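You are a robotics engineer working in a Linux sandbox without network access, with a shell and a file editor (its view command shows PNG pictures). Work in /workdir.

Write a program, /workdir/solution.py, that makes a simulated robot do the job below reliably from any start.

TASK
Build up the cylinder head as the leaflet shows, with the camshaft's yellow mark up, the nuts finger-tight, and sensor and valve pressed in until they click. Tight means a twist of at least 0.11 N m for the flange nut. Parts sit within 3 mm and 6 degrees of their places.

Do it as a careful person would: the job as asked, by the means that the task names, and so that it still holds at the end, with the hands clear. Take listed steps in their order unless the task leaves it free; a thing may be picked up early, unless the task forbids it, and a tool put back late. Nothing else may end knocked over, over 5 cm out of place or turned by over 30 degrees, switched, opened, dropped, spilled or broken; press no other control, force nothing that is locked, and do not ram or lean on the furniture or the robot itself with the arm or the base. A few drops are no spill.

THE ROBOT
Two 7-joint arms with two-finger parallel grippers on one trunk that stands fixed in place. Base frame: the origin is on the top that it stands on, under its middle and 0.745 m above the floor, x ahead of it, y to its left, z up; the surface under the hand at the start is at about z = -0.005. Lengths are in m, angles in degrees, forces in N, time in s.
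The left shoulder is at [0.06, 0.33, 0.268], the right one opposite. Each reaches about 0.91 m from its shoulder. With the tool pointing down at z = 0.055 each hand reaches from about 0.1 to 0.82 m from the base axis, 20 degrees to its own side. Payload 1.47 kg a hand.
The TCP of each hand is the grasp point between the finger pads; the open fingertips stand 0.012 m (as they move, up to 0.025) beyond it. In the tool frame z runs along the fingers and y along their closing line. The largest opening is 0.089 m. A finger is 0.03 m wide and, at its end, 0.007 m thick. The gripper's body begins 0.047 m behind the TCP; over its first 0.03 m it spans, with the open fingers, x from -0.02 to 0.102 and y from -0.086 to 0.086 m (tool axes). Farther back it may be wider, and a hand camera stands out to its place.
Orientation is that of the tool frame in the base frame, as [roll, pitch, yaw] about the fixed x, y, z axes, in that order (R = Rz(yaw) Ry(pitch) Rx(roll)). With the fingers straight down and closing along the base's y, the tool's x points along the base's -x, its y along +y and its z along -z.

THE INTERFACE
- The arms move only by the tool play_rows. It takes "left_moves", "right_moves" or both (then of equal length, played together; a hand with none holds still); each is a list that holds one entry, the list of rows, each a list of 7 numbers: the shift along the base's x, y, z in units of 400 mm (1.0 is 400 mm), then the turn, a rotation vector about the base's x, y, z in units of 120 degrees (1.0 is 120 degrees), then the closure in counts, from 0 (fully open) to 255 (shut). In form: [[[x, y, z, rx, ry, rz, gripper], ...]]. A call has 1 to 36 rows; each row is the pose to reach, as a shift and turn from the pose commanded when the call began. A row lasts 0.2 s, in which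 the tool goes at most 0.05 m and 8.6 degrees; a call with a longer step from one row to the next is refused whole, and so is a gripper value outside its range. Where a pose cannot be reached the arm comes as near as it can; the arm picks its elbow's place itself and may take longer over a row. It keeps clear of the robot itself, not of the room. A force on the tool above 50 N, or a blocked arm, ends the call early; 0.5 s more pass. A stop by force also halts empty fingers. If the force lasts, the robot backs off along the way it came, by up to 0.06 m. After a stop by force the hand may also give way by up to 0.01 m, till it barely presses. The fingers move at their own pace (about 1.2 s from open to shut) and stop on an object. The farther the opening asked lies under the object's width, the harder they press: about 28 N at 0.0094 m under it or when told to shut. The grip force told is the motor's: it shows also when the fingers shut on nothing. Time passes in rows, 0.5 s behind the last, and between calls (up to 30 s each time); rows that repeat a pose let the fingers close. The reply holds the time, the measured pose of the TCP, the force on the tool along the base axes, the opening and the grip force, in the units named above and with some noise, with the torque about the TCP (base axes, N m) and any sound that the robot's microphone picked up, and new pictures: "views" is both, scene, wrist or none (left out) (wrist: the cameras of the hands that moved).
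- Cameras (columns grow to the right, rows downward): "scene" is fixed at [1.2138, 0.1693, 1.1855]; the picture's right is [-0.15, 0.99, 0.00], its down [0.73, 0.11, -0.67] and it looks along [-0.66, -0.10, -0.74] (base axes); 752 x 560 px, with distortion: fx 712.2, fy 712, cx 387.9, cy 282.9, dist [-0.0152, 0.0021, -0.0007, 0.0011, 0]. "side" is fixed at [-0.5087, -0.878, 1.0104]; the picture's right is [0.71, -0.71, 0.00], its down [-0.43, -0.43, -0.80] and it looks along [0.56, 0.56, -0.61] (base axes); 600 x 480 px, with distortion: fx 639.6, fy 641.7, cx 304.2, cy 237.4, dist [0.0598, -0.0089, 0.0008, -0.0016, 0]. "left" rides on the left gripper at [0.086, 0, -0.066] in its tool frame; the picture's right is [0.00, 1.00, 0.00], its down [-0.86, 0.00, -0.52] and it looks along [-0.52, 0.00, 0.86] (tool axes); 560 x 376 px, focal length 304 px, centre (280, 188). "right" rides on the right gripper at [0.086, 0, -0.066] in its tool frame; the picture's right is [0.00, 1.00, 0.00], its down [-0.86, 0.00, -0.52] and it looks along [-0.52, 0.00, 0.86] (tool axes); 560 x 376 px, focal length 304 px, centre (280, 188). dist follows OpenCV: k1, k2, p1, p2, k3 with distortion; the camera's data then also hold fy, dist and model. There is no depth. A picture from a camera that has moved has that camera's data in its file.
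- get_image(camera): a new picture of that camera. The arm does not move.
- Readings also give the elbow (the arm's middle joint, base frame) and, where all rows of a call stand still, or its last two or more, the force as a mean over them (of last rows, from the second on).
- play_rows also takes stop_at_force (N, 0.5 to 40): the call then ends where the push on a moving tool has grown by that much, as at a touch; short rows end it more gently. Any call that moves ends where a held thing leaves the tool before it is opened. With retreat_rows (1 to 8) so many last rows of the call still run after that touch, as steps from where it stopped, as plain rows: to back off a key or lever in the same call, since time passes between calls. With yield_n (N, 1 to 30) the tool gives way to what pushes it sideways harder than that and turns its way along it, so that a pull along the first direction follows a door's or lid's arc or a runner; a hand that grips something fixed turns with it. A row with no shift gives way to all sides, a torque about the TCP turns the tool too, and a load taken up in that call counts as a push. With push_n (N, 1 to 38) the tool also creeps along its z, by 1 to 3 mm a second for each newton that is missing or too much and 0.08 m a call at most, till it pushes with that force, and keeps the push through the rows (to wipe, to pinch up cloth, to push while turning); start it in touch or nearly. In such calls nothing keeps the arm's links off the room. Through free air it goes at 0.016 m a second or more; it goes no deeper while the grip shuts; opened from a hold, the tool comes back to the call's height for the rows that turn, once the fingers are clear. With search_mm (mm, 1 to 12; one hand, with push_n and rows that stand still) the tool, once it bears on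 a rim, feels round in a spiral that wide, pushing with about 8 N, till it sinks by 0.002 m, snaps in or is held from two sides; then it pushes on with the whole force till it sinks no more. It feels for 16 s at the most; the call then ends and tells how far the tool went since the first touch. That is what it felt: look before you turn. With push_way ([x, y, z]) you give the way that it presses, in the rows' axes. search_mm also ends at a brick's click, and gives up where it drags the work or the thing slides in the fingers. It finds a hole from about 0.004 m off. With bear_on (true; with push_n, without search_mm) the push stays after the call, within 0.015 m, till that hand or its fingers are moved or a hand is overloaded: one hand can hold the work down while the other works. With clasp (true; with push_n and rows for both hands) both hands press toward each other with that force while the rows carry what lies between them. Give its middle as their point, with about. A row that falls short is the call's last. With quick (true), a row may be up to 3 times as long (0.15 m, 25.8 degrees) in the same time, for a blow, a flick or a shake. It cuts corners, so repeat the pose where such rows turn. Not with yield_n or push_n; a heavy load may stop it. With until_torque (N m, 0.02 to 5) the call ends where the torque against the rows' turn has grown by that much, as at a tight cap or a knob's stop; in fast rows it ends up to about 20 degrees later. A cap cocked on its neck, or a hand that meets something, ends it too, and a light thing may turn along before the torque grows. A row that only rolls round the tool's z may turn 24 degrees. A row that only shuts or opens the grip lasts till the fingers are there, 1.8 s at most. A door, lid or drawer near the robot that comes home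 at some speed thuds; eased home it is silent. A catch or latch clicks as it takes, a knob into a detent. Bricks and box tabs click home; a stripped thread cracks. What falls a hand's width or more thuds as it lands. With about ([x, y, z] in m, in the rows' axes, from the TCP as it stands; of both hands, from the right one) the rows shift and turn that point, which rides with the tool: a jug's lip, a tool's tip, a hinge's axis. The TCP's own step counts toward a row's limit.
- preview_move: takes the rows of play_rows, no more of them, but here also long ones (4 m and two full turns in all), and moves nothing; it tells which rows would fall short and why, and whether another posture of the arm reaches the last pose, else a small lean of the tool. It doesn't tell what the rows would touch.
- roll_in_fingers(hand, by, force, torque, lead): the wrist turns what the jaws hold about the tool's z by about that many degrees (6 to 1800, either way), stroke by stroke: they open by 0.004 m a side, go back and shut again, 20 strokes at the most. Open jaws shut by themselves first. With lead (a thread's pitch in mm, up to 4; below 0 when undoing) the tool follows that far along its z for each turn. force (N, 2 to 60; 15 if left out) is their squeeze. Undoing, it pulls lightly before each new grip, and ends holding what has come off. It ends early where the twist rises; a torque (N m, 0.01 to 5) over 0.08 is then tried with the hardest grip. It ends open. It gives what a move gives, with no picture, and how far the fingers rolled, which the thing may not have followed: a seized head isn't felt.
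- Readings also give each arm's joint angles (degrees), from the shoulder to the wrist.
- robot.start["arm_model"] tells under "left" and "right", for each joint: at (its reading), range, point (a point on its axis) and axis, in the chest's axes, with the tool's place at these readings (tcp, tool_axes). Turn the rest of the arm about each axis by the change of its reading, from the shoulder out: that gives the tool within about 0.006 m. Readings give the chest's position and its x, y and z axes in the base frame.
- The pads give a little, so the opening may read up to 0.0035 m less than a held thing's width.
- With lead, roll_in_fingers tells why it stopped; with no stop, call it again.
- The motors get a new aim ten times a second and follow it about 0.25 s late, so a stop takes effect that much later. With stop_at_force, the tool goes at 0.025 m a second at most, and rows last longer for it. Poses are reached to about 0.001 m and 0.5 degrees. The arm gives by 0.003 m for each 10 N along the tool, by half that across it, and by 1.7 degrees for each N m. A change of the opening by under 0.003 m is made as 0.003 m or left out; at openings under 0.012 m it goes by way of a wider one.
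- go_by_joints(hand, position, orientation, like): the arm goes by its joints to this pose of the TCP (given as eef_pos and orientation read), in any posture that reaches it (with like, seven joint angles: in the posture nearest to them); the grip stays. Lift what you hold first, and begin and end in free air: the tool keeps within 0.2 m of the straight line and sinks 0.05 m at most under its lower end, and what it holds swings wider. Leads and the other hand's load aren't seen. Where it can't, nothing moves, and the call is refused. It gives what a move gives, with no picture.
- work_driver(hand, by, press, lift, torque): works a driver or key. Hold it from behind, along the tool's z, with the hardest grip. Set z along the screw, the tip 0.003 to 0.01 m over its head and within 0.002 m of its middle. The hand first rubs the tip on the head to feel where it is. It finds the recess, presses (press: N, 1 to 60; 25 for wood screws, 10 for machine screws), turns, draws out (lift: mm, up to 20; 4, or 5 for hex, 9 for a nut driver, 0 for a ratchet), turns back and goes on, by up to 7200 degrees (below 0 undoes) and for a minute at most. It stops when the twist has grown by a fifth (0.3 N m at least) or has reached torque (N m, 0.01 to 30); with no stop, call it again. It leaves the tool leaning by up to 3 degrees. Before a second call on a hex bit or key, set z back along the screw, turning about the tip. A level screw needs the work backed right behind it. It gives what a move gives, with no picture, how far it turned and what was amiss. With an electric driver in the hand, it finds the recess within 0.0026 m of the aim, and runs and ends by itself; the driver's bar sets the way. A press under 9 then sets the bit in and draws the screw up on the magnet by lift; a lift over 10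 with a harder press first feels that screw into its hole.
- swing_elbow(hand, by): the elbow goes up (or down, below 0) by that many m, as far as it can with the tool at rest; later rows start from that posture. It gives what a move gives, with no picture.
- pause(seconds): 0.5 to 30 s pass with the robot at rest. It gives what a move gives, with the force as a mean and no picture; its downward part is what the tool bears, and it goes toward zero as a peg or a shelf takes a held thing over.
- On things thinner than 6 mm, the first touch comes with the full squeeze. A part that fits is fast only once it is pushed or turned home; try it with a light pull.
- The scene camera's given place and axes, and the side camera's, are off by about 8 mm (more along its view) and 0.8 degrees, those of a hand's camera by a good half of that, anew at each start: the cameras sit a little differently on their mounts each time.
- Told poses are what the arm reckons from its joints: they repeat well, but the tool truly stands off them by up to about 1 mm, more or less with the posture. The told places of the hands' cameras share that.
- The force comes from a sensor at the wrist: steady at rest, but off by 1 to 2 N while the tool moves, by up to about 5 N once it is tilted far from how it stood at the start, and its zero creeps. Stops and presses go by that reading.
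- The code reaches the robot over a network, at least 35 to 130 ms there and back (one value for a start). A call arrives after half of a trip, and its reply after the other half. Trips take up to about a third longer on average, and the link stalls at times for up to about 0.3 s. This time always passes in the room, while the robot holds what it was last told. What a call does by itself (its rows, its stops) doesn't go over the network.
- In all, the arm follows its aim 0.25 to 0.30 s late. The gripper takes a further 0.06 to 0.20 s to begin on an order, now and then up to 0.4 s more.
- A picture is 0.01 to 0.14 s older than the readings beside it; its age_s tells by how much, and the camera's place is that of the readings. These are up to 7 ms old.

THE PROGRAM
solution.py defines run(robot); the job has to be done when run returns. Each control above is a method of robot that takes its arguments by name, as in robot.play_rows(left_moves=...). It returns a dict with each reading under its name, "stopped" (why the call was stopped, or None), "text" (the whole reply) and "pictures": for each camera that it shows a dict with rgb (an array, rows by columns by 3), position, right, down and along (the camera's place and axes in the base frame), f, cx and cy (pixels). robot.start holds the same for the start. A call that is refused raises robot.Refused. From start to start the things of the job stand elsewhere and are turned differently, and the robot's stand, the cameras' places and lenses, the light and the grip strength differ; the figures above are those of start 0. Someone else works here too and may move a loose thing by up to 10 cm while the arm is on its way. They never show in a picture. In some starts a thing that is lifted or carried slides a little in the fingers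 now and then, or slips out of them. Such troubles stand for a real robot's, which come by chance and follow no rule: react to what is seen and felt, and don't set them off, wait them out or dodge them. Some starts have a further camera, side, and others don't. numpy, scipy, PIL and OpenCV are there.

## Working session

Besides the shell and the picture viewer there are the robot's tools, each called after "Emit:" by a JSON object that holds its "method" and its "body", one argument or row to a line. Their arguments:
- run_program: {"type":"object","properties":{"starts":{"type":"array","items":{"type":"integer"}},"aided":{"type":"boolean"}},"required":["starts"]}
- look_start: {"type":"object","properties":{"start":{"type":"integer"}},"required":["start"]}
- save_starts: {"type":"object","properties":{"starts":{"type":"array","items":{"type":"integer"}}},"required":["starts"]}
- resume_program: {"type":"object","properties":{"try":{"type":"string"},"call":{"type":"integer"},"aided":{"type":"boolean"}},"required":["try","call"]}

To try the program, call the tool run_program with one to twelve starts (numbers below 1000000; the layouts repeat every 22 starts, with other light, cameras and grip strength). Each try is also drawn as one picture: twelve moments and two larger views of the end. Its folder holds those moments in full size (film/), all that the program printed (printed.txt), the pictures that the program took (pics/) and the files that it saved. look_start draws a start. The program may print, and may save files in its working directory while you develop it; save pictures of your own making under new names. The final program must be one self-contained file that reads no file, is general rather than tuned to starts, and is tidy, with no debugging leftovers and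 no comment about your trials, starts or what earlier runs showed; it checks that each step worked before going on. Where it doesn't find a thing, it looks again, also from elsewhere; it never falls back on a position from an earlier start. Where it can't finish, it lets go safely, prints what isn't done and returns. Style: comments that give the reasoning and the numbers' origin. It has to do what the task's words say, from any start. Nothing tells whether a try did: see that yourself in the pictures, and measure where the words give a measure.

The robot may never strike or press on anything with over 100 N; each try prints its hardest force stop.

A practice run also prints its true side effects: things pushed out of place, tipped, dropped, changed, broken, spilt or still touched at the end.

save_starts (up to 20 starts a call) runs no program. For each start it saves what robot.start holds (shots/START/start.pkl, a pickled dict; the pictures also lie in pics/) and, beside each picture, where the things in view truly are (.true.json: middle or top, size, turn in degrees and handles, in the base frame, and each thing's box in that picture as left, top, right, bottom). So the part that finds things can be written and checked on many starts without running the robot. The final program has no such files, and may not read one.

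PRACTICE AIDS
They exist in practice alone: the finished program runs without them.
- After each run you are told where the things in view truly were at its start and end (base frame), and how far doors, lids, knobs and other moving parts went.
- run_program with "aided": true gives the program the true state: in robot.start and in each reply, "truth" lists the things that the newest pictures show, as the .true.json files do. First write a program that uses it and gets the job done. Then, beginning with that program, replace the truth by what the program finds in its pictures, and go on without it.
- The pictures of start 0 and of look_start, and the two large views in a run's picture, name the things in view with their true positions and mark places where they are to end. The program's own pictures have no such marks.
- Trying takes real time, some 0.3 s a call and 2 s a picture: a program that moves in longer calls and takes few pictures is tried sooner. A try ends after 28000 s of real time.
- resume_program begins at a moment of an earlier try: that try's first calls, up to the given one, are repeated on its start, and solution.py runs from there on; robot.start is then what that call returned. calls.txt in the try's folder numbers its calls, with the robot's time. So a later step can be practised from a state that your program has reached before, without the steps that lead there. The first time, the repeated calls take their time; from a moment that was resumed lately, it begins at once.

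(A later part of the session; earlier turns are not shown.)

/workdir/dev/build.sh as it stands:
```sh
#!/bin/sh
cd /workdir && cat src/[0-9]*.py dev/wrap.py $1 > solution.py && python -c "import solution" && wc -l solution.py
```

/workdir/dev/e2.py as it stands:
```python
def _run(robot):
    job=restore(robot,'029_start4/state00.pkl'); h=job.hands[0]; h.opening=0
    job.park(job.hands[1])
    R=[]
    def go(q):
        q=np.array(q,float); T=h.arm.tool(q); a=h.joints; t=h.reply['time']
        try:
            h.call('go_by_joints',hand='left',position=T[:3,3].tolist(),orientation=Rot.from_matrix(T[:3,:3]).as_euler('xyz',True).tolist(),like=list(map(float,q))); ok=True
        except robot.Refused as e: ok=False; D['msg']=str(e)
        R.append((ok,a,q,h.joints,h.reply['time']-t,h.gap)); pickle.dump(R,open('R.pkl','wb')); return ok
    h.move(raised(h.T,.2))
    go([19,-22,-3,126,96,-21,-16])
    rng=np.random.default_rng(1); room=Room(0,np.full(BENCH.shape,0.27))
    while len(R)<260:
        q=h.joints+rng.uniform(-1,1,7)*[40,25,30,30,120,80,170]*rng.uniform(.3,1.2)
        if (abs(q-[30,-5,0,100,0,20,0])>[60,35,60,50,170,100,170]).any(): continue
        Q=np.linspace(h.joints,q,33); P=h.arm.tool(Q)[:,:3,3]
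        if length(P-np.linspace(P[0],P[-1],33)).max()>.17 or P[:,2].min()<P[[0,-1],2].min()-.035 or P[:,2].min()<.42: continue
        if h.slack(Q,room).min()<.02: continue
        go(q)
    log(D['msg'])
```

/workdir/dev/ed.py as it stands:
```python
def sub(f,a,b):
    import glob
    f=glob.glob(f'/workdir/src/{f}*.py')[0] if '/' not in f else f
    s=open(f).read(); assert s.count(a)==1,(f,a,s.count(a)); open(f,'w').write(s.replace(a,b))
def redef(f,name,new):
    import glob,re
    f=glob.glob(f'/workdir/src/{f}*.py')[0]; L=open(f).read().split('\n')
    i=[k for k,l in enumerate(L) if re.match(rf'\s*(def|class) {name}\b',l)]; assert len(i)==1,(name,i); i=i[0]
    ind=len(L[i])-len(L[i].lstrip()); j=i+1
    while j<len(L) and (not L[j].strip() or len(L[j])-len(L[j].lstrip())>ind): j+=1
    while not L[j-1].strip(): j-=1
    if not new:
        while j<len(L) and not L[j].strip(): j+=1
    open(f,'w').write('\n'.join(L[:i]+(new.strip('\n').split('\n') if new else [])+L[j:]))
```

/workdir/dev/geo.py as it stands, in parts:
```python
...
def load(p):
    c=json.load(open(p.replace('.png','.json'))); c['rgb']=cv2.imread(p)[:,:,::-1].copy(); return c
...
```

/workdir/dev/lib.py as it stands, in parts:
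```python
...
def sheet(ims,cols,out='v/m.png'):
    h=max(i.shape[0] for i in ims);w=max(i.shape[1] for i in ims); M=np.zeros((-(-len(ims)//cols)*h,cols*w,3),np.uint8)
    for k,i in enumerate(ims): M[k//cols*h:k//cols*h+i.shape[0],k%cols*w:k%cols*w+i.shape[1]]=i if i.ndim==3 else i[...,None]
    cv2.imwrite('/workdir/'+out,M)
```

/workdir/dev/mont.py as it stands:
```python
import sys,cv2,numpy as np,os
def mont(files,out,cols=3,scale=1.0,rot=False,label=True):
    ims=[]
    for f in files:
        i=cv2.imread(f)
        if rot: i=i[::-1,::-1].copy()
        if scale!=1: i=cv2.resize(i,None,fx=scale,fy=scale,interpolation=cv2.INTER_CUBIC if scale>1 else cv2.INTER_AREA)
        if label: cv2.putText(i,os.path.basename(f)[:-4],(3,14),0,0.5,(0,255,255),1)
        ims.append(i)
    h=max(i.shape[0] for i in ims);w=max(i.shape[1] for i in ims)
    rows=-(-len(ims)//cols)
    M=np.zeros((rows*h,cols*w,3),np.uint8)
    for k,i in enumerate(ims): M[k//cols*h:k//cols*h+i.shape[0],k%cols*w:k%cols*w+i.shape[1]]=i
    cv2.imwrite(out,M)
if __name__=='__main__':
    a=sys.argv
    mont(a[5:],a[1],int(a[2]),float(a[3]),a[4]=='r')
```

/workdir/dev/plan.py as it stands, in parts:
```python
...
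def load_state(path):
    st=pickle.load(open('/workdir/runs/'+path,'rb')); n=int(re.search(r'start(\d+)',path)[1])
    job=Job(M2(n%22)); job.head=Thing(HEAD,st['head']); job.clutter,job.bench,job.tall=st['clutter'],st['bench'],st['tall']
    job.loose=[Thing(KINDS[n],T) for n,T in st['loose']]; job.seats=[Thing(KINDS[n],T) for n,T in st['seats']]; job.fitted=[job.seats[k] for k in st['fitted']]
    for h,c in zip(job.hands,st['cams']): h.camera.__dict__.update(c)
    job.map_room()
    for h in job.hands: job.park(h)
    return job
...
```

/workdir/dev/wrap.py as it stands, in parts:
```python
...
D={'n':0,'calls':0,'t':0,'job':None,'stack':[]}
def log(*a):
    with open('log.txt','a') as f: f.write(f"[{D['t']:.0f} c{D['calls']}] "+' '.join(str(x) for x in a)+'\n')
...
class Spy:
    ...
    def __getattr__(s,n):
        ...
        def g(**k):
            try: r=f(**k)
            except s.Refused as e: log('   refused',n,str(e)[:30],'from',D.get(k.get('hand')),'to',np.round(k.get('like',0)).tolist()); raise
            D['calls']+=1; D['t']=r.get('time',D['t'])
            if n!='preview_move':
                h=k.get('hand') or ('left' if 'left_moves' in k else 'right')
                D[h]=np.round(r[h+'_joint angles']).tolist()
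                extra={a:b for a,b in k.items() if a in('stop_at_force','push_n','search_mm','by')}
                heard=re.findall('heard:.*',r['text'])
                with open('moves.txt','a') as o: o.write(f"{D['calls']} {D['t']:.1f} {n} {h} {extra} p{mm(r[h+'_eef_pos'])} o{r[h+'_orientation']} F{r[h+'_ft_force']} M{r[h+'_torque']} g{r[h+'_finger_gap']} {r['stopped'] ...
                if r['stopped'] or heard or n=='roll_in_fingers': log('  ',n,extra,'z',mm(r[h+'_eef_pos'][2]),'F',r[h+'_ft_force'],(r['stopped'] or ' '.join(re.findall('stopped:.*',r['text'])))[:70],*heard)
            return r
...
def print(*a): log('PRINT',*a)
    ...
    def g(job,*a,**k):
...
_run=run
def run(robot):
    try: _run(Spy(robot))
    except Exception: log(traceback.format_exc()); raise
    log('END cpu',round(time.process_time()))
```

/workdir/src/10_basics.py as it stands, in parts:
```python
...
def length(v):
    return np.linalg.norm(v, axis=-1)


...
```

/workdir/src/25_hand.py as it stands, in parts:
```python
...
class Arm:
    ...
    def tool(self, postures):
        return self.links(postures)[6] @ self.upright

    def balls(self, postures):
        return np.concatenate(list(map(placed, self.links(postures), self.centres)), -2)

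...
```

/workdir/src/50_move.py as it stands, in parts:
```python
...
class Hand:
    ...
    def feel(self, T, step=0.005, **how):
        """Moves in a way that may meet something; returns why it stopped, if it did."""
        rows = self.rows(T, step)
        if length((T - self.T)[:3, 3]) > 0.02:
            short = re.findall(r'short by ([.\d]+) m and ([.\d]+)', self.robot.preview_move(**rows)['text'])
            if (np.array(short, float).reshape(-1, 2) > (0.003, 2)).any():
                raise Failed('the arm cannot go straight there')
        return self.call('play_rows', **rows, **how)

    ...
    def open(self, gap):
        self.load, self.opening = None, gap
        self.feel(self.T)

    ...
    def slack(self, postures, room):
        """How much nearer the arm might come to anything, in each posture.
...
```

```bash
cd /workdir && sed -i '$d' /tmp/a.py && cat >> /tmp/a.py <<'E'
for r,f in sorted(zip(R,F),key=lambda x:x[1]['rot']):
    if (not r[0] and f['rot']<70) or (r[0] and f['rot']>105):
        T=A.tool(r[2]); print(int(r[0]),r[1].round().astype(int),r[2].round().astype(int),'rot',round(f['rot']),'z',round(f['z0']),round(f['z1']),'y',round(f['y0']),round(f['y1']),'x',round(f['x0']),round(f['x1']),T[:3,3].round(2),'%.1f'%r[4])
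d=np.array([abs(r[3]-r[2]).max() for r in R if r[0]]); print(np.percentile(d,[10,50,90,100]))
E
python /tmp/a.py 2>&1| tail -n +2 | sed 's/  */ /g'
```

```text
0 [ 39 -29 9 62 -110 -42 83] [ 30 -30 18 52 -123 -50 118] rot 20 z 116 108 y 36 47 x 113 131 [-0.07 0.03 0.89] 0.0
0 [ -22 -5 -38 107 -87 -43 -128] [ -18 6 -20 109 -36 -45 -157] rot 21 z 85 102 y 115 102 x 25 17 [0.63 0.59 0.6 ] 0.0
0 [ 39 -29 9 62 -110 -42 83] [ 22 -18 33 82 -67 -63 23] rot 30 z 116 111 y 36 22 x 113 96 [-0.06 -0.07 0.84] 0.0
0 [-25 -3 -37 89 -8 -8 -72] [ -1 10 -52 78 96 -29 -141] rot 33 z 101 96 y 16 42 x 101 131 [0.32 0.88 0.69] 0.0
0 [ 11 -8 34 115 27 -30 -151] [ 8 -31 43 123 -99 25 -42] rot 36 z 100 95 y 41 72 x 51 18 [ 0.38 -0.1 0.54] 0.0
0 [ 0 -29 -2 112 -122 -3 98] [-11 -36 -7 118 -90 -27 24] rot 42 z 95 99 y 66 26 x 155 114 [0.47 0.29 0.7 ] 0.0
0 [ 15 22 55 55 -87 -23 -84] [ 18 24 47 52 -100 -7 -29] rot 44 z 118 111 y 73 31 x 34 68 [ 0.41 -0.22 0.8 ] 0.0
0 [ -4 4 -19 82 -20 2 9] [ 6 8 -21 80 -89 -28 106] rot 45 z 93 91 y 78 103 x 167 167 [0.7 0.3 0.65] 0.0
0 [ 20 -6 -54 76 -128 -39 43] [ -10 -1 -28 78 -101 -8 54] rot 46 z 85 102 y 8 43 x 97 131 [0.59 0.61 0.75] 0.0
0 [-15 14 -1 57 -57 -46 -1] [ 0 24 -3 59 -14 -71 -73] rot 47 z 126 161 y 37 75 x 96 79 [0.54 0.28 0.88] 0.0
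0 [ 29 16 -30 71 -115 -37 72] [ 18 19 -19 78 -83 -54 82] rot 48 z 76 87 y 44 87 x 130 176 [0.64 0.06 0.56] 0.0
0 [ 3 -30 -10 105 -89 -15 27] [ -24 -33 2 114 -142 -52 94] rot 51 z 106 58 y 33 56 x 118 130 [0.42 0.31 0.5 ] 0.0
0 [ -25 24 -24 64 -113 -64 109] [ -9 4 -18 95 1 1 23] rot 53 z 63 81 y 90 112 x 153 155 [0.67 0.63 0.62] 0.0
0 [ 18 -22 -2 126 97 -21 -17] [ 33 -17 -1 120 64 10 -15] rot 57 z 74 73 y 159 139 x 104 126 [0.56 0.06 0.52] 0.0
0 [ -22 10 -59 54 -135 -58 -43] [-11 29 -58 61 -63 -71 -73] rot 62 z 71 96 y 101 83 x 22 9 [0.63 0.55 0.66] 0.0
0 [ 13 8 37 56 -11 -51 12] [ 10 -21 50 82 91 20 -110] rot 66 z 168 104 y 87 48 x 102 135 [ 0.17 -0.2 0.84] 0.0
0 [ 9 -12 -44 68 -103 -25 65] [ -3 -21 -41 78 -101 -6 124] rot 68 z 116 118 y 53 121 x 132 136 [0.37 0.66 0.89] 0.0
0 [ 9 -12 -44 68 -103 -25 65] [ 6 -13 -50 73 -97 -47 127] rot 69 z 116 110 y 53 109 x 132 152 [0.44 0.51 0.84] 0.0
1 [ -6 13 -39 76 26 1 -38] [ 0 -9 -26 66 37 16 -166] rot 107 z 93 109 y 70 43 x 159 53 [0.46 0.59 0.95] 4.0
1 [ 38 3 -50 58 -159 -27 74] [ 55 0 -48 60 -110 -60 131] rot 113 z 95 89 y 5 96 x 90 174 [0.43 0.04 0.75] 2.2
1 [ 66 -15 -19 52 148 -2 -128] [ 78 -10 -13 50 165 36 -52] rot 113 z 141 172 y 108 98 x 123 93 [0.18 0.1 1.11] 2.5
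1 [ -12 -24 -38 81 -58 -29 -165] [ 2 -33 -53 86 3 12 -132] rot 114 z 137 102 y 118 17 x 61 78 [0.16 0.84 0.84] 2.5
1 [ 9 -12 -44 68 -103 -25 65] [ -13 -4 -47 73 -170 -65 21] rot 114 z 116 46 y 53 63 x 132 56 [0.32 0.7 0.53] 4.4
1 [ -20 -20 -54 91 -143 -70 6] [ 12 0 -36 77 -107 -68 -87] rot 116 z 61 80 y 34 105 x 74 18 [0.53 0.27 0.65] 2.8
1 [ 40 -10 -30 70 56 -76 56] [ 57 -4 -9 63 133 -32 54] rot 119 z 121 97 y 97 75 x 32 17 [0.51 0.06 0.78] 3.3
1 [ 3 8 10 128 -25 -79 11] [ 6 3 28 123 33 -64 99] rot 121 z 120 110 y 84 138 x 149 55 [0.59 0.15 0.57] 2.6
1 [ -9 29 -20 69 -81 -72 -8] [ 13 29 -37 56 -75 -74 134] rot 126 z 87 90 y 4 124 x 88 146 [0.63 0.14 0.62] 3.6
1 [ 40 -36 10 55 -107 -66 107] [ 67 -38 10 54 -25 -66 146] rot 127 z 102 125 y 36 75 x 123 141 [-0.2 0.61 0.96] 3.1
1 [ 21 -6 -17 75 27 23 -134] [ -10 -25 -38 82 -56 -28 -169] rot 142 z 90 137 y 18 118 x 72 61 [0.26 0.58 0.99] 3.8
1 [ -3 5 -21 92 -51 6 -14] [-15 12 -40 98 47 -15 54] rot 165 z 80 85 y 24 175 x 112 89 [0.41 0.92 0.56] 3.6
[ 0.556 2.1188 7.5448 46.3297]
```

```bash
cd /workdir && sed -i 's/h.opening=0$/h.opening=0.04/; s/<260/<120/' dev/e2.py && dev/build.sh dev/e2.py
```

```text
1829 solution.py
```

Emit:
{"method": "resume_program", "body": {
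  "try": "029_start4",
  "call": 83,
  "aided": true
}}

```text
start 4: the simulator could not run this start; take another
```

Emit:
{"method": "resume_program", "body": {
  "try": "029_start4",
  "call": 82,
  "aided": true
}}

```text
start 4: the simulator could not run this start; take another
```

```bash
cd /workdir; ls -d runs/03* ; for d in runs/03[2-9]*; do echo == $d; ls $d | head; tail -3 $d/log.txt $d/printed.txt 2>/dev/null | cut -c1-200; done; cat dev/e2.py | head -8; df -h . | tail -1; du -sh runs; free -m | head -2
```

```text
runs/030_start4
runs/031_start4
runs/032_start4
runs/033_start4
== runs/032_start4
R.pkl
moves.txt
printed.txt
solution.py
== runs/033_start4
R.pkl
moves.txt
pics
printed.txt
solution.py
def _run(robot):
    job=restore(robot,'029_start4/state00.pkl'); h=job.hands[0]; h.opening=0.04
    job.park(job.hands[1])
    R=[]
    def go(q):
        q=np.array(q,float); T=h.arm.tool(q); a=h.joints; t=h.reply['time']
        try:
            h.call('go_by_joints',hand='left',position=T[:3,3].tolist(),orientation=Rot.from_matrix(T[:3,:3]).as_euler('xyz',True).tolist(),like=list(map(float,q))); ok=True
/dev/vda        252G  4.5G   77G   6% /
2.1G	runs
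               total        used        free      shared  buff/cache   available
Mem:            3984         241        3820          13          93        3743
```

```bash
cd /workdir && for d in runs/032_start4 runs/033_start4; do ls -l --time-style=full-iso $d | awk '{print $5,$6,$7,$9}'; tail -2 $d/moves.txt | cut -c1-170; timeout 20 python -c "
import pickle;R=pickle.load(open('$d/R.pkl','rb'));print(len(R),[(r[0],r[1].round().tolist(),r[2].round().tolist(),r[3].round().tolist()) for r in R[-2:]])"; done; ps aux --sort=-%cpu | head -4 | cut -c1-160
```

```text
   
3482 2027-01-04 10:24:10.895033831 R.pkl
1830 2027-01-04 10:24:10.891816629 moves.txt
0 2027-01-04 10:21:53.160660006 printed.txt
90075 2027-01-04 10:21:52.883111827 solution.py
14 195.4 go_by_joints left {} p[605.5, 114.7, 686.9] o[57.0, -66.3, 123.7] F[-0.8, -0.2, -0.2] M[0.0, -0.05, 0.03] g0.0416 None []
15 198.3 go_by_joints left {} p[705.4, 249.0, 576.5] o[-28.6, 46.8, -51.4] F[-0.1, -0.3, -1.3] M[-0.05, -0.13, 0.02] g0.0416 None []
12 [(True, [3.0, 1.0, 38.0, 85.0, 108.0, -53.0, -17.0], [6.0, 9.0, 43.0, 85.0, 66.0, -54.0, -58.0], [6.0, 10.0, 44.0, 84.0, 66.0, -54.0, -58.0]), (True, [6.0, 10.0, 44.0, 84.0, 66.0, -54.0, -58.0], [-12.0, 28.0, 21.0, 99.0, -13.0, -72.0, -155.0], [-71.0, 50.0, 98.0, 108.0, 157.0, 48.0, -9.0])]
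   
3482 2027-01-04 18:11:51.268485110 R.pkl
1838 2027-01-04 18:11:51.265915038 moves.txt
4096 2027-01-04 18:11:28.765912235 pics
0 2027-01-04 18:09:23.728147801 printed.txt
90075 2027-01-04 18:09:23.428302636 solution.py
14 194.2 go_by_joints left {} p[595.8, 92.4, 689.7] o[52.3, -65.1, 126.3] F[-0.2, -0.5, -0.5] M[-0.01, -0.09, 0.02] g0.0416 None []
15 197.3 go_by_joints left {} p[696.1, 202.8, 562.6] o[-28.0, 48.2, -57.3] F[-0.1, 0.1, -0.9] M[-0.02, -0.11, 0.0] g0.0416 None []
12 [(True, [8.0, 1.0, 36.0, 86.0, 105.0, -54.0, -13.0], [11.0, 10.0, 40.0, 86.0, 63.0, -55.0, -54.0], [11.0, 10.0, 41.0, 86.0, 63.0, -55.0, -55.0]), (True, [11.0, 10.0, 41.0, 86.0, 63.0, -55.0, -55.0], [-7.0, 28.0, 17.0, 100.0, -16.0, -74.0, -152.0], [-66.0, 58.0, 101.0, 109.0, 152.0, 43.0, -13.0])]
USER       PID %CPU %MEM    VSZ   RSS TTY      STAT START   TIME COMMAND
root         1  0.2  0.3  65284 13148 ?        S<Ll Jan04   2:43 /process_api --firecracker-init --addr 0.0.0.0:2024 --max-ws-buffer-size 32768 --block-local-co
root      5490  0.1  0.0      0     0 ?        I    01:56   0:01 [kdamond.0]
```

```bash
cd /workdir
python - <<'E'
exec(open('dev/ed.py').read())
sub('/workdir/dev/wrap.py','''def run(robot):
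    try: _run(Spy(robot))''','''def watchdog():
    import os,sys,threading
    main=threading.get_ident()
    def watch():
        t0=time.time(); calls,cpu=-1,0
        while True:
            time.sleep(5)
            if D['calls']!=calls: calls,cpu=D['calls'],time.process_time()
            if time.process_time()-cpu>400 or time.time()-t0>5400:
                log('WATCHDOG',''.join(traceback.format_stack(sys._current_frames()[main])[-8:])); os._exit(3)
    threading.Thread(target=watch,daemon=True).start()
def run(robot):
    watchdog()
    try: _run(Spy(robot))''')
sub('/workdir/dev/wrap.py',"time.sleep(5)","threading.Event().wait(5)")
sub('/workdir/dev/wrap.py',"""g{r[h+'_finger_gap']} {r['stopped']}""","""g{r[h+'_finger_gap']} J{[int(x) for x in D[h]]} {r['stopped']}""")
sub('/workdir/dev/wrap.py',"""                extra={a""","""                if 'like' in k and abs(np.array(D[h])-k['like']).max()>15: log('   OTHER POSTURE',D[h],np.round(k['like']).tolist())
                extra={a""")
E
f(){ grep -v refused runs/029_start$1/log.txt | grep -m$2 -B$3 -A$4 "$5" | sed 's/\.0\b//g; s/play_rows //; s/, / /g' | cut -c1-170; echo; }
echo == 12; f 12 1 5 0 "in the way"; echo == 8; f 8 1 7 3 "not free"; echo == 13; f 13 1 7 9 slipped; echo == 17; f 17 2 9 2 slipped; echo == 18; f 18 1 3 3 slipped; echo == 21; f 21 3 6 2 slipped
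```

```text
== 12
[533 c341] STATE 8 cpu 43
[533 c341] install camshaft [387.6 -25.4 135.4]
[533 c341] pick camshaft [189 -125 15.2] left yaw -89 lean 7 w 31 open 38
[543 c348]    recognise camshaft v058 share 0.51 moved [-0.3 0.1 -0.8] 0.8 deg mark 6.9
[548 c351]    {'stop_at_force': 5} z 62.5 F [-0.1 -0.4 0.2] stopped in row 10 (left hand): the force on the tool changed by as muc
[549 c353] PRINT Setback: something is in the way of the hand.

== 8
[258 c156] pick inlet tappet [304.6 305.3 6.4] left yaw 60 lean -20 w 29.7 open 41.7
[272 c163]    recognise inlet tappet v040 share 0.64 moved [-0.2 0.2 0] 0 deg 
[282 c171]    fit inlet tappet ['v041'] share 0.63 px 316 moved [0.2 -0.9 0.3] 1.8 deg
[282 c171]    gap 0.0299
[282 c171] lay_down [518.4 320 24.4] yaw 0 lean -20
[289 c176]    {'stop_at_force': 5} z 62.4 F [-1.3 0.1 1.4] stopped in row 10 (left hand): the force on the tool changed by as muc
[290 c178]    {'stop_at_force': 5} z 62.7 F [0.1 -0.3 0.8] stopped in row 3 (left hand): the force on the tool changed by as much
[291 c180] PRINT Setback: the place to lay the part down is not free.
[291 c180] install inlet tappet [361.3 194.2 104.4]
[291 c180] lay_down [517.2 315.8 24.5] yaw -30 lean -20
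[300 c187] pick inlet tappet [510 320 6.5] left yaw -60 lean 0 w 30 open 42

== 13
[289 c179]    {'stop_at_force': 5} z 148.4 F [0.5 0.7 -0.7] stopped in row 7 (left hand): the force on the tool changed by as much
[307 c180]    brought yaw 76 lean 0 off [0.4 1.1 0.1] J [34 -5 5 138 2 46 117]
[314 c186] STATE 4 cpu 31
[314 c186] install exhaust tappet [377.1 -166.3 108.1]
[314 c186] pick exhaust tappet [254.8 188.8 10.1] left yaw -0 lean 0 w 26 open 38
[322 c192]    recognise exhaust tappet v044 share 0.70 moved [0.2 0.3 0] 0 deg 
[330 c199]    {} z 81.8 F [0.5 0 0] stopped in row 5 (left hand): the held thing left the tool; the comman
[330 c199] PRINT Setback: the exhaust tappet slipped out of the fingers.
[330 c199] search [255.1 189.1 53.9]
[344 c210] missing {} odd [('exhaust tappet' [260.4 162.5 10.1] np.float64(0))]
[344 c210] install exhaust tappet [377.1 -166.3 108.1]
[344 c210] pick exhaust tappet [162.4 127.4 10.1] right yaw -45 lean 0 w 26 open 38
[361 c217]    recognise exhaust tappet v049 share 0.57 moved [0.2 -0 0] 0 deg 
[371 c225] PRINT Setback: the fingers did not meet the exhaust tappet as expected.
[371 c225] search [162.6 127.4 10.1]
[392 c238] missing {} odd [('exhaust tappet' [260.4 162.5 10.1] np.float64(0))]
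[392 c238] install exhaust tappet [377.1 -166.3 108.1]

== 17
[194 c106] pick inlet tappet [356.9 424.1 10.9] left yaw -120 lean 0 w 30 open 42
[202 c112]    recognise inlet tappet v035 share 0.64 moved [0 0 0] 0 deg 
[212 c120] PRINT Setback: the fingers did not meet the inlet tappet as expected.
[212 c120] search [356.9 424.1 10.9]
[228 c131] missing {} odd []
[228 c131] install inlet tappet [320.7 -60.5 108.9]
[228 c131] pick inlet tappet [280 411.3 10.9] left yaw 135 lean 0 w 30 open 42
[237 c136]    recognise inlet tappet v040 share 0.61 moved [0.3 0.2 0] 0 deg 
[245 c143]    {} z 106 F [-0.2 0.2 0.5] stopped in row 7 (left hand): the held thing left the tool; the comman
[245 c143] PRINT Setback: the inlet tappet slipped out of the fingers.
[245 c143] search [280.8 411.8 78.3]
[259 c154] missing {} odd []
[259 c154] install inlet tappet [320.7 -60.5 108.9]
[259 c154] pick inlet tappet [448.5 -56.9 10.9] left yaw -30 lean 0 w 30 open 42
[269 c159]    recognise inlet tappet v045 share 0.70 moved [0 -0.6 0] 0 deg 
[277 c166]    {} z 89.5 F [-0.1 0.4 -0.1] stopped in row 5 (left hand): the held thing left the tool; the comman
[277 c166] PRINT Setback: the inlet tappet slipped out of the fingers.
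[277 c166] search [448.5 -57.7 61.8]
[302 c180] missing {} odd []

== 18
[180 c92]    fit inlet tappet ['v033'] share 0.80 px 373 moved [0.1 -1.3 -0.3] 1.5 deg
[180 c92]    gap 0.0296
[247 c115]    go_by_joints {} z 491.3 F [-0.1 -0.1 1.9] stopped (left hand): the held thing left the tool; the commanded pose  heard: thud
[247 c115] PRINT Setback: the inlet tappet slipped out of the fingers.
[247 c115] search [617.7 380 483.5]
[249 c116]    {} z 487 F [0.5 0.3 0.5]  heard: thud thud thud thud
[263 c125] missing {'inlet tappet': 1} odd []

== 21
[253 c154]    brought yaw -70 lean 0 off [-0.1 -0.6 0.4] J [33 -20 -0 154 -0 46 -38]
[259 c160] STATE 3 cpu 30
[259 c160] install inlet tappet [332.5 187.5 104.3]
[259 c160] pick inlet tappet [487.1 337.1 6.3] left yaw 90 lean 0 w 30 open 42
[266 c165]    recognise inlet tappet v040 share 0.62 moved [-0.3 -0.5 0] 0 deg 
[276 c172]    {} z 109.3 F [0.1 -0.4 -0.4] stopped in row 7 (left hand): the held thing left the tool; the comman
[276 c172] PRINT Setback: the inlet tappet slipped out of the fingers.
[276 c172] search [487.3 336.1 81.6]
[290 c183] missing {} odd []
--
[443 c278]    fit exhaust tappet ['v055'] share 0.81 px 290 moved [-0.7 -1.8 -2.3] 1.3 deg
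[443 c278]    gap 0.0255
[540 c313] PRINT Setback: there is no clear way.
[540 c313] install exhaust tappet [338.2 116.8 104.3]
[540 c313] lay_down [429.9 559.8 34.3] yaw -15 lean 0
[604 c338]    go_by_joints {} z 373.5 F [0.1 -0.4 0.1] stopped (left hand): the held thing left the tool; the commanded pose  heard: thud
[604 c338] PRINT Setback: the exhaust tappet slipped out of the fingers.
[604 c338] search [358.1 594 356.3]
[619 c348] missing {'exhaust tappet': 1} odd []
[619 c348] install exhaust tappet [338.2 116.8 104.3]
[619 c348] pick exhaust tappet [81.6 174.5 6.3] left yaw 30 lean 0 w 26 open 38
[641 c355]    recognise exhaust tappet v060 share 0.72 moved [-0.1 -0.8 0] 0 deg 
[651 c363]    fit exhaust tappet ['v061'] share 0.89 px 293 moved [-2 -0.9 -3.3] 1.5 deg
[651 c363]    gap 0.0255
[684 c379]    go_by_joints {} z 179.6 F [0.6 -0.6 0.8] stopped (left hand): the held thing left the tool; the commanded pose  heard: thud
[684 c379] PRINT Setback: the exhaust tappet slipped out of the fingers.
[684 c379] search [121.4 164.8 151.7]
[698 c387] missing {} odd [('exhaust tappet' [129.4 276.8 6.3] np.float64(0))]
```

```bash
cd /workdir && f(){ grep -v refused runs/029_start$1/log.txt | grep -m$2 -B$3 -A$4 "$5" | sed 's/\.0\b//g; s/play_rows //; s/, / /g' | cut -c1-170; echo; }
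echo == 14; f 14 1 0 36 "install camshaft"; echo == 19; f 19 1 0 44 "install camshaft"; f 19 1 9 6 "did not go in"; echo == 9; f 9 1 0 12 "install camshaft"
```

```text
== 14
[754 c407] install camshaft [400.2 114.3 132.6]
[754 c407] pick camshaft [293.9 117.8 31.4] left yaw 86 lean 30 w 22.8 open 34.8
[768 c414]    recognise camshaft v057 share 0.71 moved [-0.7 -0.5 0.2] 3.5 deg mark -3.8
[780 c422]    fit camshaft ['v058'] share 0.56 px 1473 moved [0 -0.7 -1.1] 1.1 deg
[780 c422]    gap 0.0227
[780 c422] lay_down [197.5 -43.6 28.5] yaw -91 lean 30
[786 c426]    go_by_joints {} z 179.1 F [4.1 8.2 0.2] stopped (left hand): the force on the tool passed its limit at 64 N (t
[786 c426] PRINT Setback: the arm was stopped on its way.
[786 c426] install camshaft [400.2 114.3 132.6]
[786 c426] lay_down [285.5 122 44.5] yaw 86 lean 34
[927 c468]    go_by_joints {} z 201.6 F [-0.5 -0.2 -2] stopped (left hand): the held thing left the tool; the commanded pose 
[927 c468] PRINT Setback: the camshaft slipped out of the fingers.
[927 c468] search [153.2 28.2 189.7]
[941 c479] missing {} odd []
[941 c479] install camshaft [400.2 114.3 132.6]
[941 c479] pick camshaft [211.4 84.6 112.7] left yaw -157 lean 8 w 31 open 43
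[955 c484]    recognise camshaft v063 share 0.72 moved [-0.1 -0.2 0.3] 0.2 deg mark -8.2
[970 c495]    fit camshaft ['v064'] share 0.54 px 1425 moved [0.4 0.5 -1] 1.2 deg
[970 c495]    gap 0.0304
[979 c500]    fit camshaft ['v065'] share 0.61 px 1457 moved [-0.7 -0.3 -2.4] 2.1 deg
[990 c505]    {'stop_at_force': 5} z 145.3 F [-0.2 -0.6 -6.7] stopped in row 13 (left hand): the force on the tool changed by as muc
[990 c505]    brought yaw 94 lean -1 off [-0.3 -0.2 2] J [24 -11 2 144 2 47 118]
[1004 c515]    recognise camshaft v066 share 0.73 moved [0 0.1 -3.8] 15.2 deg mark -15.2
[1004 c515] PRINT Setback: the camshaft does not lie in its bearings with the mark up.
[1004 c515] install camshaft [400.2 114.3 132.6]
[1004 c515] pick camshaft [400.3 114.4 128.9] left yaw -86 lean -17 w 31 open 43
[1011 c520]    recognise camshaft v067 share 0.59 moved [0 -0.9 3.8] 11.1 deg mark -4.1
[1029 c534]    fit camshaft ['v068'] share 0.83 px 11609 moved [-0.4 0.9 -0.1] 0.5 deg
[1029 c534]    gap 0.0304
[1030 c535]    fit camshaft ['v069'] share 0.59 px 12799 moved [-0.2 2.1 -0.6] 1.2 deg
[1037 c540]    {'stop_at_force': 5} z 146.4 F [0.1 -1.6 -5] stopped in row 13 (left hand): the force on the tool changed by as muc
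[1037 c540]    brought yaw -86 lean -7 off [0.2 0 1.2] J [32 -8 -2 140 -8 53 -52]
[1047 c549]    recognise camshaft v070 share 0.76 moved [-0.1 0.7 -0.9] 23.8 deg mark 23.8
[1047 c549] PRINT Setback: the camshaft does not lie in its bearings with the mark up.
[1047 c549] install camshaft [400.2 114.3 132.6]
[1047 c549] PRINT Setback: no camshaft can be gripped.
[1047 c549] install camshaft [400.2 114.3 132.6]

== 19
[899 c469] install camshaft [373.4 -111.5 136.6]
[899 c469] pick camshaft [165 -199.1 15.7] left yaw 85 lean 5 w 31 open 43
[906 c475]    recognise camshaft v059 share 0.63 moved [-0.4 0.3 1] 2.8 deg mark 2
[929 c492]    fit camshaft ['v060'] share 0.13 px 1385 moved [-1.8 2.2 -1.3] 2.1 deg
[929 c492] PRINT Setback: the camshaft has shifted in the fingers.
[929 c492] install camshaft [373.4 -111.5 136.6]
[929 c492] lay_down [169.3 -152.3 28.8] yaw 85 lean 2
[939 c498] pick camshaft [164.9 -199 16.5] left yaw 85 lean 2 w 31 open 43
[943 c502]    recognise camshaft v061 share 0.64 moved [-2.7 1.5 0.6] 6.3 deg mark -4.2
[954 c510]    fit camshaft ['v062'] share 0.22 px 1427 moved [-0.1 2.8 2.4] 0.9 deg
[954 c510] PRINT Setback: the camshaft has shifted in the fingers.
[954 c510] install camshaft [373.4 -111.5 136.6]
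[954 c510] lay_down [165.8 -150.1 29.6] yaw 85 lean 4
[958 c512]    {'stop_at_force': 5} z 37 F [-0.6 -0.1 -5.6] stopped in row 14 (left hand): the force on the tool changed by as muc
[962 c516] pick camshaft [162.8 -196.9 17] left yaw 85 lean 4 w 31 open 43
[967 c520]    recognise camshaft v063 share 0.58 moved [-0.9 -3.1 -1] 10.7 deg mark -15.1
[967 c520] PRINT Setback: the camshaft lies otherwise than it seemed.
[967 c520] install camshaft [373.4 -111.5 136.6]
[967 c520] pick camshaft [161.9 -200 16] left yaw 86 lean -13 w 22.8 open 29.8
[976 c525]    recognise camshaft v064 share 0.59 moved [-0 0.4 0.2] 0.8 deg mark -14.3
[987 c533]    fit camshaft ['v065'] share 0.54 px 7814 moved [-0.4 -1.6 -0.2] 2.5 deg
[987 c533]    gap 0.0228
[987 c533] lay_down [319.4 242 32.7] yaw 61 lean -26
[1003 c543] pick camshaft [310 240 17.3] left yaw -120 lean 0 w 31 open 43
[1012 c548]    recognise camshaft v066 share 0.49 moved [-1.7 1.5 -3.7] 1.2 deg mark -0.2
[1027 c559]    fit camshaft ['v067'] share 0.48 px 12601 moved [-1.9 -1.3 2] 2.6 deg
[1027 c559]    gap 0.0304
[1034 c564]    fit camshaft ['v068'] share 0.51 px 12583 moved [-1.1 -1.8 0.3] 1.3 deg
[1045 c569]    {'stop_at_force': 5} z 147.5 F [-0.2 -0.2 -5.8] stopped in row 13 (left hand): the force on the tool changed by as muc
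[1045 c569]    brought yaw -90 lean 2 off [0.5 -0.3 0.3] J [49 10 2 118 2 49 -40]
[1055 c579]    recognise camshaft v069 share 0.63 moved [-0.6 1.7 -2.1] 3.1 deg mark 2.8
[1055 c579] STATE 9 cpu 84
[1055 c579] install bearing cap [373.4 -111.5 150.1]
[1055 c579] pick bearing cap [411.8 -443.6 9.6] right yaw 44 lean 0 w 18 open 30
[1067 c586]    recognise bearing cap v070 share 0.73 moved [0.4 -0.6 0] 0.2 deg 
[1077 c594]    fit bearing cap ['v071'] share 0.68 px 393 moved [1 0.8 0.3] 0.2 deg
[1077 c594]    gap 0.0182
[1082 c597]    fit bearing cap ['v072'] share 0.67 px 393 moved [-0.8 -0.1 -0.1] 0.2 deg
[1091 c602]    {'stop_at_force': 5} z 179.1 F [-1.3 1.2 0.4] stopped in row 23 (right hand): the force on the tool changed by as mu
[1091 c602]    brought yaw 180 lean 0 off [0.7 0.1 1] J [34 -13 1 139 0 54 -145]
[1097 c608] STATE 10 cpu 85
[1097 c608] install bearing cap [374.3 55.5 150.1]
[1097 c608] pick bearing cap [295.4 -565 9.6] right yaw 58 lean 0 w 18 open 30
[1105 c614]    recognise bearing cap v073 share 0.75 moved [0.6 -0.3 0] 0.5 deg 
[1115 c622]    fit bearing cap ['v074'] share 0.70 px 385 moved [-0.1 0 0.4] 0 deg

[1350 c686] STATE 13 cpu 88
[1350 c686] install flange nut [397.4 -111.7 169.1]
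[1350 c686] pick flange nut [370 -541.9 2.6] right yaw 61 lean 0 w 13 open 25
[1361 c692]    recognise flange nut v082 share 0.71 moved [1.3 0.2 0] 14.1 deg 
[1372 c700]    fit flange nut ['v083'] share 0.64 px 179 moved [-0.5 -2.3 -3.5] 0.9 deg
[1372 c700]    gap 0.0132
[1377 c702]    fit flange nut ['v084'] share 0.67 px 181 moved [0.9 1.1 -3.5] 2.5 deg
[1383 c706]    {'stop_at_force': 5} z 200.9 F [-0.5 1.4 -0.1] stopped in row 7 (right hand): the force on the tool changed by as muc
[1388 c707]    {'push_n': 7 'search_mm': 4} z 200.8 F [-0.4 2 0] stopped in row 1 (right hand): it sank and bears again or is held fro
[1390 c709] PRINT Setback: the flange nut did not go in.
[1390 c709] install flange nut [397.4 -111.7 169.1]
[1390 c709] lay_down [390 -560 25] yaw -44 lean -0
[1400 c714]    {'stop_at_force': 5} z 30.1 F [-0.6 0.8 -0.3] stopped in row 3 (right hand): the force on the tool changed by as muc
[1404 c717] pick flange nut [390 -560 2.6] right yaw -44 lean 0 w 13 open 25
[1409 c721]    recognise flange nut v085 share 0.67 moved [-1.5 0.9 0] 6.9 deg 
[1419 c729]    fit flange nut ['v086'] share 0.55 px 179 moved [-0.8 0.8 -2.5] 3.8 deg

== 9
[464 c299] install camshaft [380.2 83.5 140.2]
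[464 c299] pick camshaft [230.2 87.8 39] right yaw 89 lean 5 w 31 open 43
[478 c308]    recognise camshaft v055 share 0.72 moved [0.3 -0.5 -0.6] 1.8 deg mark -2.9
[489 c316]    fit camshaft ['v056'] share 0.41 px 1331 moved [-1.5 1.7 0.6] 1.1 deg
[489 c316]    gap 0.0304
[493 c320]    fit camshaft ['v057'] share 0.51 px 1240 moved [-0.9 -1 0.1] 0.5 deg
[503 c325]    {'stop_at_force': 5} z 150 F [3.1 0 -5] stopped in row 12 (right hand): the force on the tool changed by as mu
[503 c325]    brought yaw 88 lean -0 off [0.8 -0 -0.8] J [53 22 2 101 -2 58 -32]
[519 c336]    recognise camshaft v058 share 0.73 moved [0 0 0] 0 deg mark 0
[519 c336] STATE 9 cpu 40
[519 c336] install bearing cap [380.2 83.5 153.7]
[519 c336] pick bearing cap [413.4 -354.9 13.2] right yaw -158 lean 0 w 18 open 30
[532 c343]    recognise bearing cap v059 share 0.52 moved [0.3 -1.2 0] 0.5 deg 
```

```bash
cd /workdir && R=runs/029_start; timeout 60 python dev/mont.py v/m.png 3 0.9 n ${R}12/v058.png ${R}8/v042.png ${R}14/v057.png ${R}14/v066.png ${R}14/v070.png ${R}19/v069.png; grep -E "^(11[5-9]|120) " ${R}17/moves.txt | cut -c1-150; grep -E "^(22[0-5]) " ${R}13/moves.txt | cut -c1-150;  grep -E "^(42[1-9]|43[0-2]) " ${R}14/moves.txt | cut -c1-150; grep -E "^(47[6-9]|48[0-9]|49[0-2]|50[5-9]) " ${R}19/moves.txt | cut -c1-150
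```

```text
115 206.3 play_rows left {'stop_at_force': 5} p[357.4, 424.3, 39.0] o[179.8, -0.1, -120.1] F[0.2, 0.1, 0.0] M[-0.01, 0.02, 0.0] g0.0423 None []
116 207.1 play_rows left {} p[357.1, 424.3, 38.1] o[179.8, -0.1, -120.1] F[0.0, 0.0, -0.2] M[0.0, 0.0, 0.0] g0.0423 None []
117 208.7 play_rows left {} p[356.9, 424.2, 38.3] o[179.8, -0.1, -120.1] F[-0.2, 0.0, -0.1] M[0.01, -0.03, -0.01] g0.0 None []
118 210.3 play_rows left {} p[356.9, 424.2, 38.3] o[179.8, -0.1, -120.1] F[0.0, 0.0, 0.0] M[0.0, -0.01, -0.01] g0.0417 None []
120 212.1 play_rows left {} p[356.0, 424.1, 114.3] o[179.9, 0.0, -120.1] F[-0.1, 0.1, -0.3] M[-0.02, -0.03, 0.0] g0.0417 None []
220 365.6 play_rows right {'stop_at_force': 5} p[162.9, 127.1, 38.4] o[-179.8, -0.1, -45.2] F[0.0, -0.1, -0.3] M[0.01, 0.0, 0.0] g0.038 None []
221 366.4 play_rows right {} p[161.7, 127.2, 38.6] o[179.9, 0.2, -45.0] F[-0.6, 0.0, -0.4] M[0.0, -0.06, 0.0] g0.038 None []
222 367.9 play_rows right {} p[162.1, 126.9, 38.5] o[180.0, 0.2, -45.1] F[-0.1, -0.1, -0.1] M[0.02, -0.01, 0.0] g0.0 None []
223 369.5 play_rows right {} p[162.1, 126.9, 38.5] o[180.0, 0.2, -45.1] F[-0.3, 0.0, -0.2] M[0.0, -0.04, 0.0] g0.038 None []
225 371.3 play_rows right {} p[162.8, 127.1, 113.9] o[180.0, 0.2, -45.1] F[-0.3, 0.0, -0.8] M[-0.01, -0.04, 0.0] g0.038 None []
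421 779.0 play_rows left {} p[285.7, 121.0, 119.4] o[146.6, 0.1, 86.1] F[-0.9, 0.2, -7.4] M[-0.11, -0.07, -0.01] g0.0227 None []
422 779.9 play_rows left {} p[285.7, 121.0, 119.4] o[146.6, 0.1, 86.1] F[-0.8, 0.4, -7.2] M[-0.13, -0.03, -0.03] g0.0227 None []
424 782.0 play_rows left {} p[286.0, 121.1, 238.6] o[146.7, 0.2, 86.1] F[-0.7, 0.0, -7.6] M[-0.11, -0.05, 0.0] g0.0227 None []
425 783.6 go_by_joints left {} p[189.2, 50.2, 317.6] o[146.7, 0.1, 86.1] F[-0.8, 0.2, -7.2] M[-0.11, -0.02, -0.01] g0.0227 None []
426 786.3 go_by_joints left {} p[153.0, 21.7, 179.1] o[142.3, -2.3, -151.6] F[4.1, 8.2, 0.2] M[0.06, 0.74, -1.46] g0.0304 stopped (left hand): the for
427 788.8 go_by_joints left {} p[191.1, 136.1, 259.6] o[142.4, -1.9, -151.7] F[-0.3, -0.5, -7.2] M[-0.04, -0.16, -0.05] g0.0224 None []
428 791.9 go_by_joints left {} p[422.0, 11.5, 505.5] o[170.9, 79.7, 156.8] F[-1.5, 0.3, -8.2] M[0.0, -0.05, -0.05] g0.0224 None []
429 796.6 go_by_joints left {} p[59.2, -29.8, 419.0] o[-179.7, 0.2, -90.1] F[-0.6, -0.6, -7.7] M[0.16, -0.05, 0.0] g0.0224 None []
430 800.1 go_by_joints left {} p[285.1, -96.8, 615.5] o[-90.3, 40.5, -121.5] F[-1.0, 0.3, -8.9] M[0.13, -0.06, 0.02] g0.0224 None []
431 804.5 go_by_joints left {} p[240.1, 18.7, 417.6] o[-179.8, -0.1, -59.9] F[-0.2, -0.2, -7.1] M[0.1, 0.05, 0.01] g0.0224 None []
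432 808.0 go_by_joints left {} p[394.3, -5.9, 665.2] o[-87.7, 30.7, -104.8] F[-1.7, 0.6, -8.9] M[0.15, -0.02, -0.02] g0.0224 None []
476 908.3 play_rows left {} p[169.1, -152.0, 103.5] o[-178.3, -0.6, 84.9] F[-0.9, -0.1, 0.7] M[0.03, -0.14, -0.01] g0.0436 None []
478 912.1 play_rows left {'stop_at_force': 5} p[169.2, -152.8, 29.1] o[-177.8, -0.5, 84.3] F[-0.9, -0.1, 0.9] M[0.04, -0.14, -0.01] g0.0436 None []
479 913.1 play_rows left {} p[168.5, -152.2, 28.9] o[-178.3, -0.6, 84.9] F[-0.8, -0.2, 0.6] M[0.04, -0.12, -0.01] g0.0436 None []
480 914.5 play_rows left {} p[169.4, -152.1, 28.9] o[-178.4, -0.6, 85.1] F[1.9, 0.0, 1.2] M[0.01, -0.15, 0.04] g0.0314 None []
481 915.6 play_rows left {} p[168.4, -152.0, 29.0] o[-178.4, -0.6, 85.1] F[-0.5, -0.1, 0.7] M[0.04, -0.09, -0.02] g0.038 None []
482 916.5 play_rows left {} p[169.0, -152.4, 29.1] o[179.7, -0.3, 84.6] F[-0.8, 0.1, 0.7] M[0.01, -0.13, -0.02] g0.038 None []
483 917.9 play_rows left {} p[168.8, -152.2, 29.0] o[179.6, -0.3, 84.8] F[-1.0, -0.1, 0.7] M[0.01, -0.15, 0.12] g0.0314 None []
484 919.1 play_rows left {} p[168.8, -152.3, 28.9] o[179.6, -0.3, 84.8] F[-0.7, -0.1, 0.5] M[0.03, -0.09, -0.02] g0.0376 None []
485 920.4 play_rows left {} p[169.7, -152.3, 29.8] o[-175.5, -0.6, 84.7] F[-0.6, -0.3, 0.8] M[0.07, -0.11, -0.01] g0.0376 None []
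486 921.7 play_rows left {} p[169.9, -152.2, 29.8] o[-175.6, -0.7, 85.0] F[-0.5, 0.2, 0.9] M[0.01, -0.17, 0.17] g0.0317 None []
487 923.3 play_rows left {} p[169.5, -152.2, 29.7] o[-175.6, -0.7, 84.5] F[-0.8, 0.0, 0.9] M[0.01, -0.13, -0.02] g0.0383 None []
488 924.2 play_rows left {} p[169.6, -152.3, 28.7] o[-177.8, -0.5, 84.7] F[-0.6, 0.0, 0.8] M[0.02, -0.11, -0.01] g0.0383 None []
489 925.5 play_rows left {} p[169.3, -152.3, 28.8] o[-177.9, -0.5, 85.0] F[-0.6, -0.2, 1.0] M[0.06, -0.12, 0.04] g0.0314 None []
491 927.7 play_rows left {} p[167.0, -152.4, 95.2] o[-177.9, -1.2, 84.9] F[-1.6, -12.6, -26.0] M[0.18, -0.25, 0.03] g0.0307 None []
492 928.6 play_rows left {} p[167.0, -152.4, 95.2] o[-177.9, -1.2, 84.9] F[-1.7, -12.3, -25.6] M[0.21, -0.26, 0.01] g0.0307 None []
505 948.5 play_rows left {'stop_at_force': 5} p[165.2, -151.2, 29.5] o[176.0, -0.3, 85.0] F[-0.5, -0.1, 1.0] M[0.03, -0.07, -0.01] g0.0432 None []
506 949.4 play_rows left {} p[165.2, -150.8, 29.2] o[176.0, -0.3, 85.0] F[-0.5, -0.1, 0.9] M[0.04, -0.09, -0.01] g0.0432 None []
507 950.6 play_rows left {} p[165.8, -150.1, 29.6] o[175.6, -0.4, 85.1] F[-0.6, 0.1, 0.9] M[0.05, -0.11, -0.01] g0.0304 None []
509 952.8 play_rows left {} p[165.7, -149.7, 104.3] o[175.6, -0.6, 85.4] F[0.2, -0.3, -7.0] M[0.27, -0.16, 0.16] g0.0304 None []
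```

View /workdir/v/m.png

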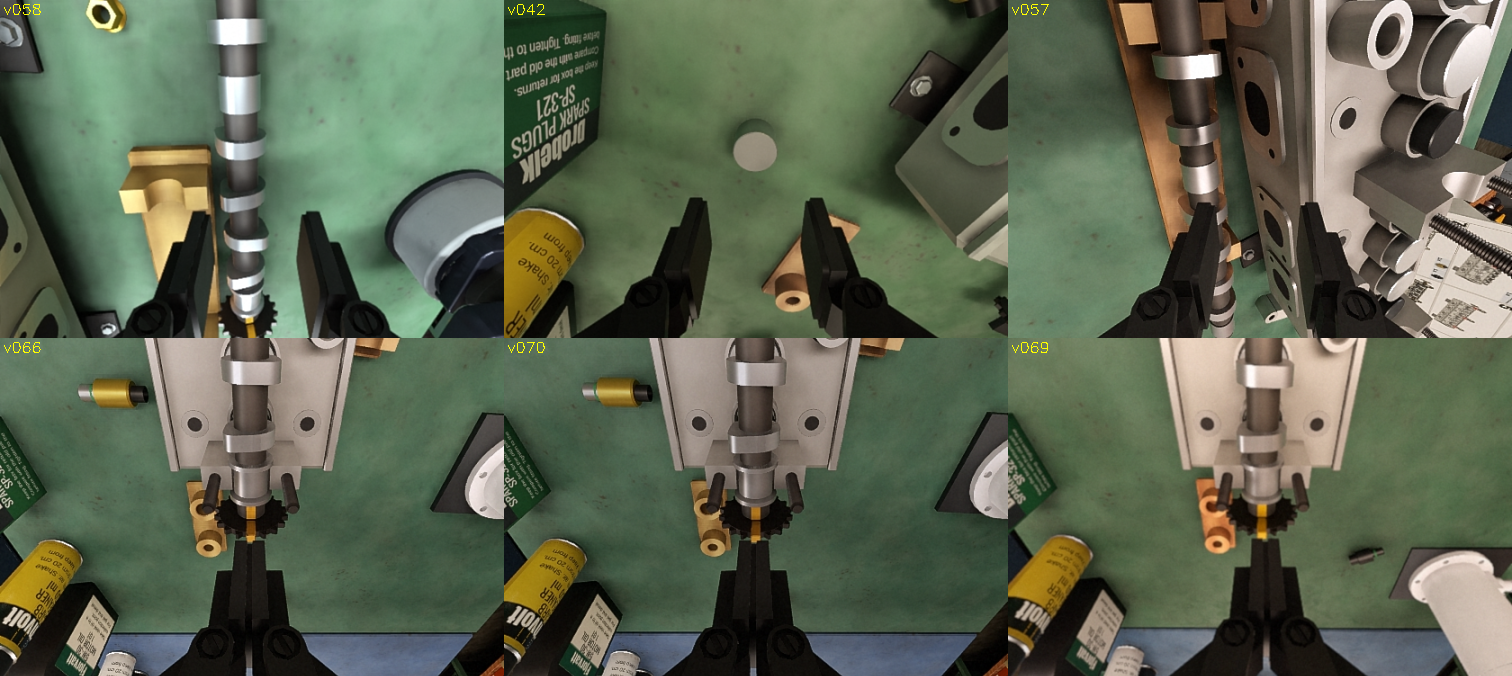

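```bash
cd /workdir && R=runs/029_start; cat > /tmp/a.py <<'E'
import sys; __name__='x'; sys.argv=['x','0']
exec(open('dev/plan.py').read())
ims=[cv2.imread(f'runs/029_start{p}.png') for p in('19/v059','19/v060','19/v062')]
for s in (8,12,14):
    job=load_state(f'029_start{s}/state00.pkl')
    h=job.room.layers[...,0]-job.floor; im=cv2.applyColorMap(np.uint8(np.clip(h/.25,0,1)**.5*255),cv2.COLORMAP_TURBO); im[~job.bench]//=2
    ims.append(cv2.resize(im[::-1,::-1],None,fx=.7,fy=.7))
sheet(ims,3)
job=load_state('029_start0/state00.pkl'); h=job.hands[1]; print(h.other.resting.round())
for q in ([73,45,0,71,0,64,14],[73,42,2,66,-1,72,14],[74,56,2,51,-2,73,-59],[69,52,4,54,-3,75,-55],[75,55,0,54,0,72,60],[75,55,0,44,0,81,60]):
    q=np.array([q],float); b=h.arm.balls(q)[0]; o=h.other.arm; g=length(b[:,None]-o.balls(h.other.resting))-h.arm.radii[:,None]-o.radii; i,j=np.unravel_index(g.argmin(),g.shape)
    print(h.arm.tool(q)[0,:3,3],h.slack(q,job.room),g.min(),h.arm.link[i],o.link[j])
E
timeout 100 python /tmp/a.py; grep refused ${R}14/log.txt | sed -n '/c426\]/p' | head -3 | cut -c1-200
```

```text
[-70. -31.   0. 114.   0.  97.   0.]
[0.2535 0.3033 0.1107] [0.0106] 0.03858846086619919 6 1
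[0.238  0.3065 0.1718] [-0.0058] 0.02219341329214554 6 1
[0.2423 0.3444 0.1156] [0.0047] 0.03273016571095849 6 1
[0.2821 0.3188 0.1397] [0.024] 0.06919947462090231 6 1
[0.2387 0.3375 0.1067] [0.0012] 0.029220428940250107 6 1
[0.2402 0.343  0.1692] [0.0028] 0.03077559370093569 6 1
```

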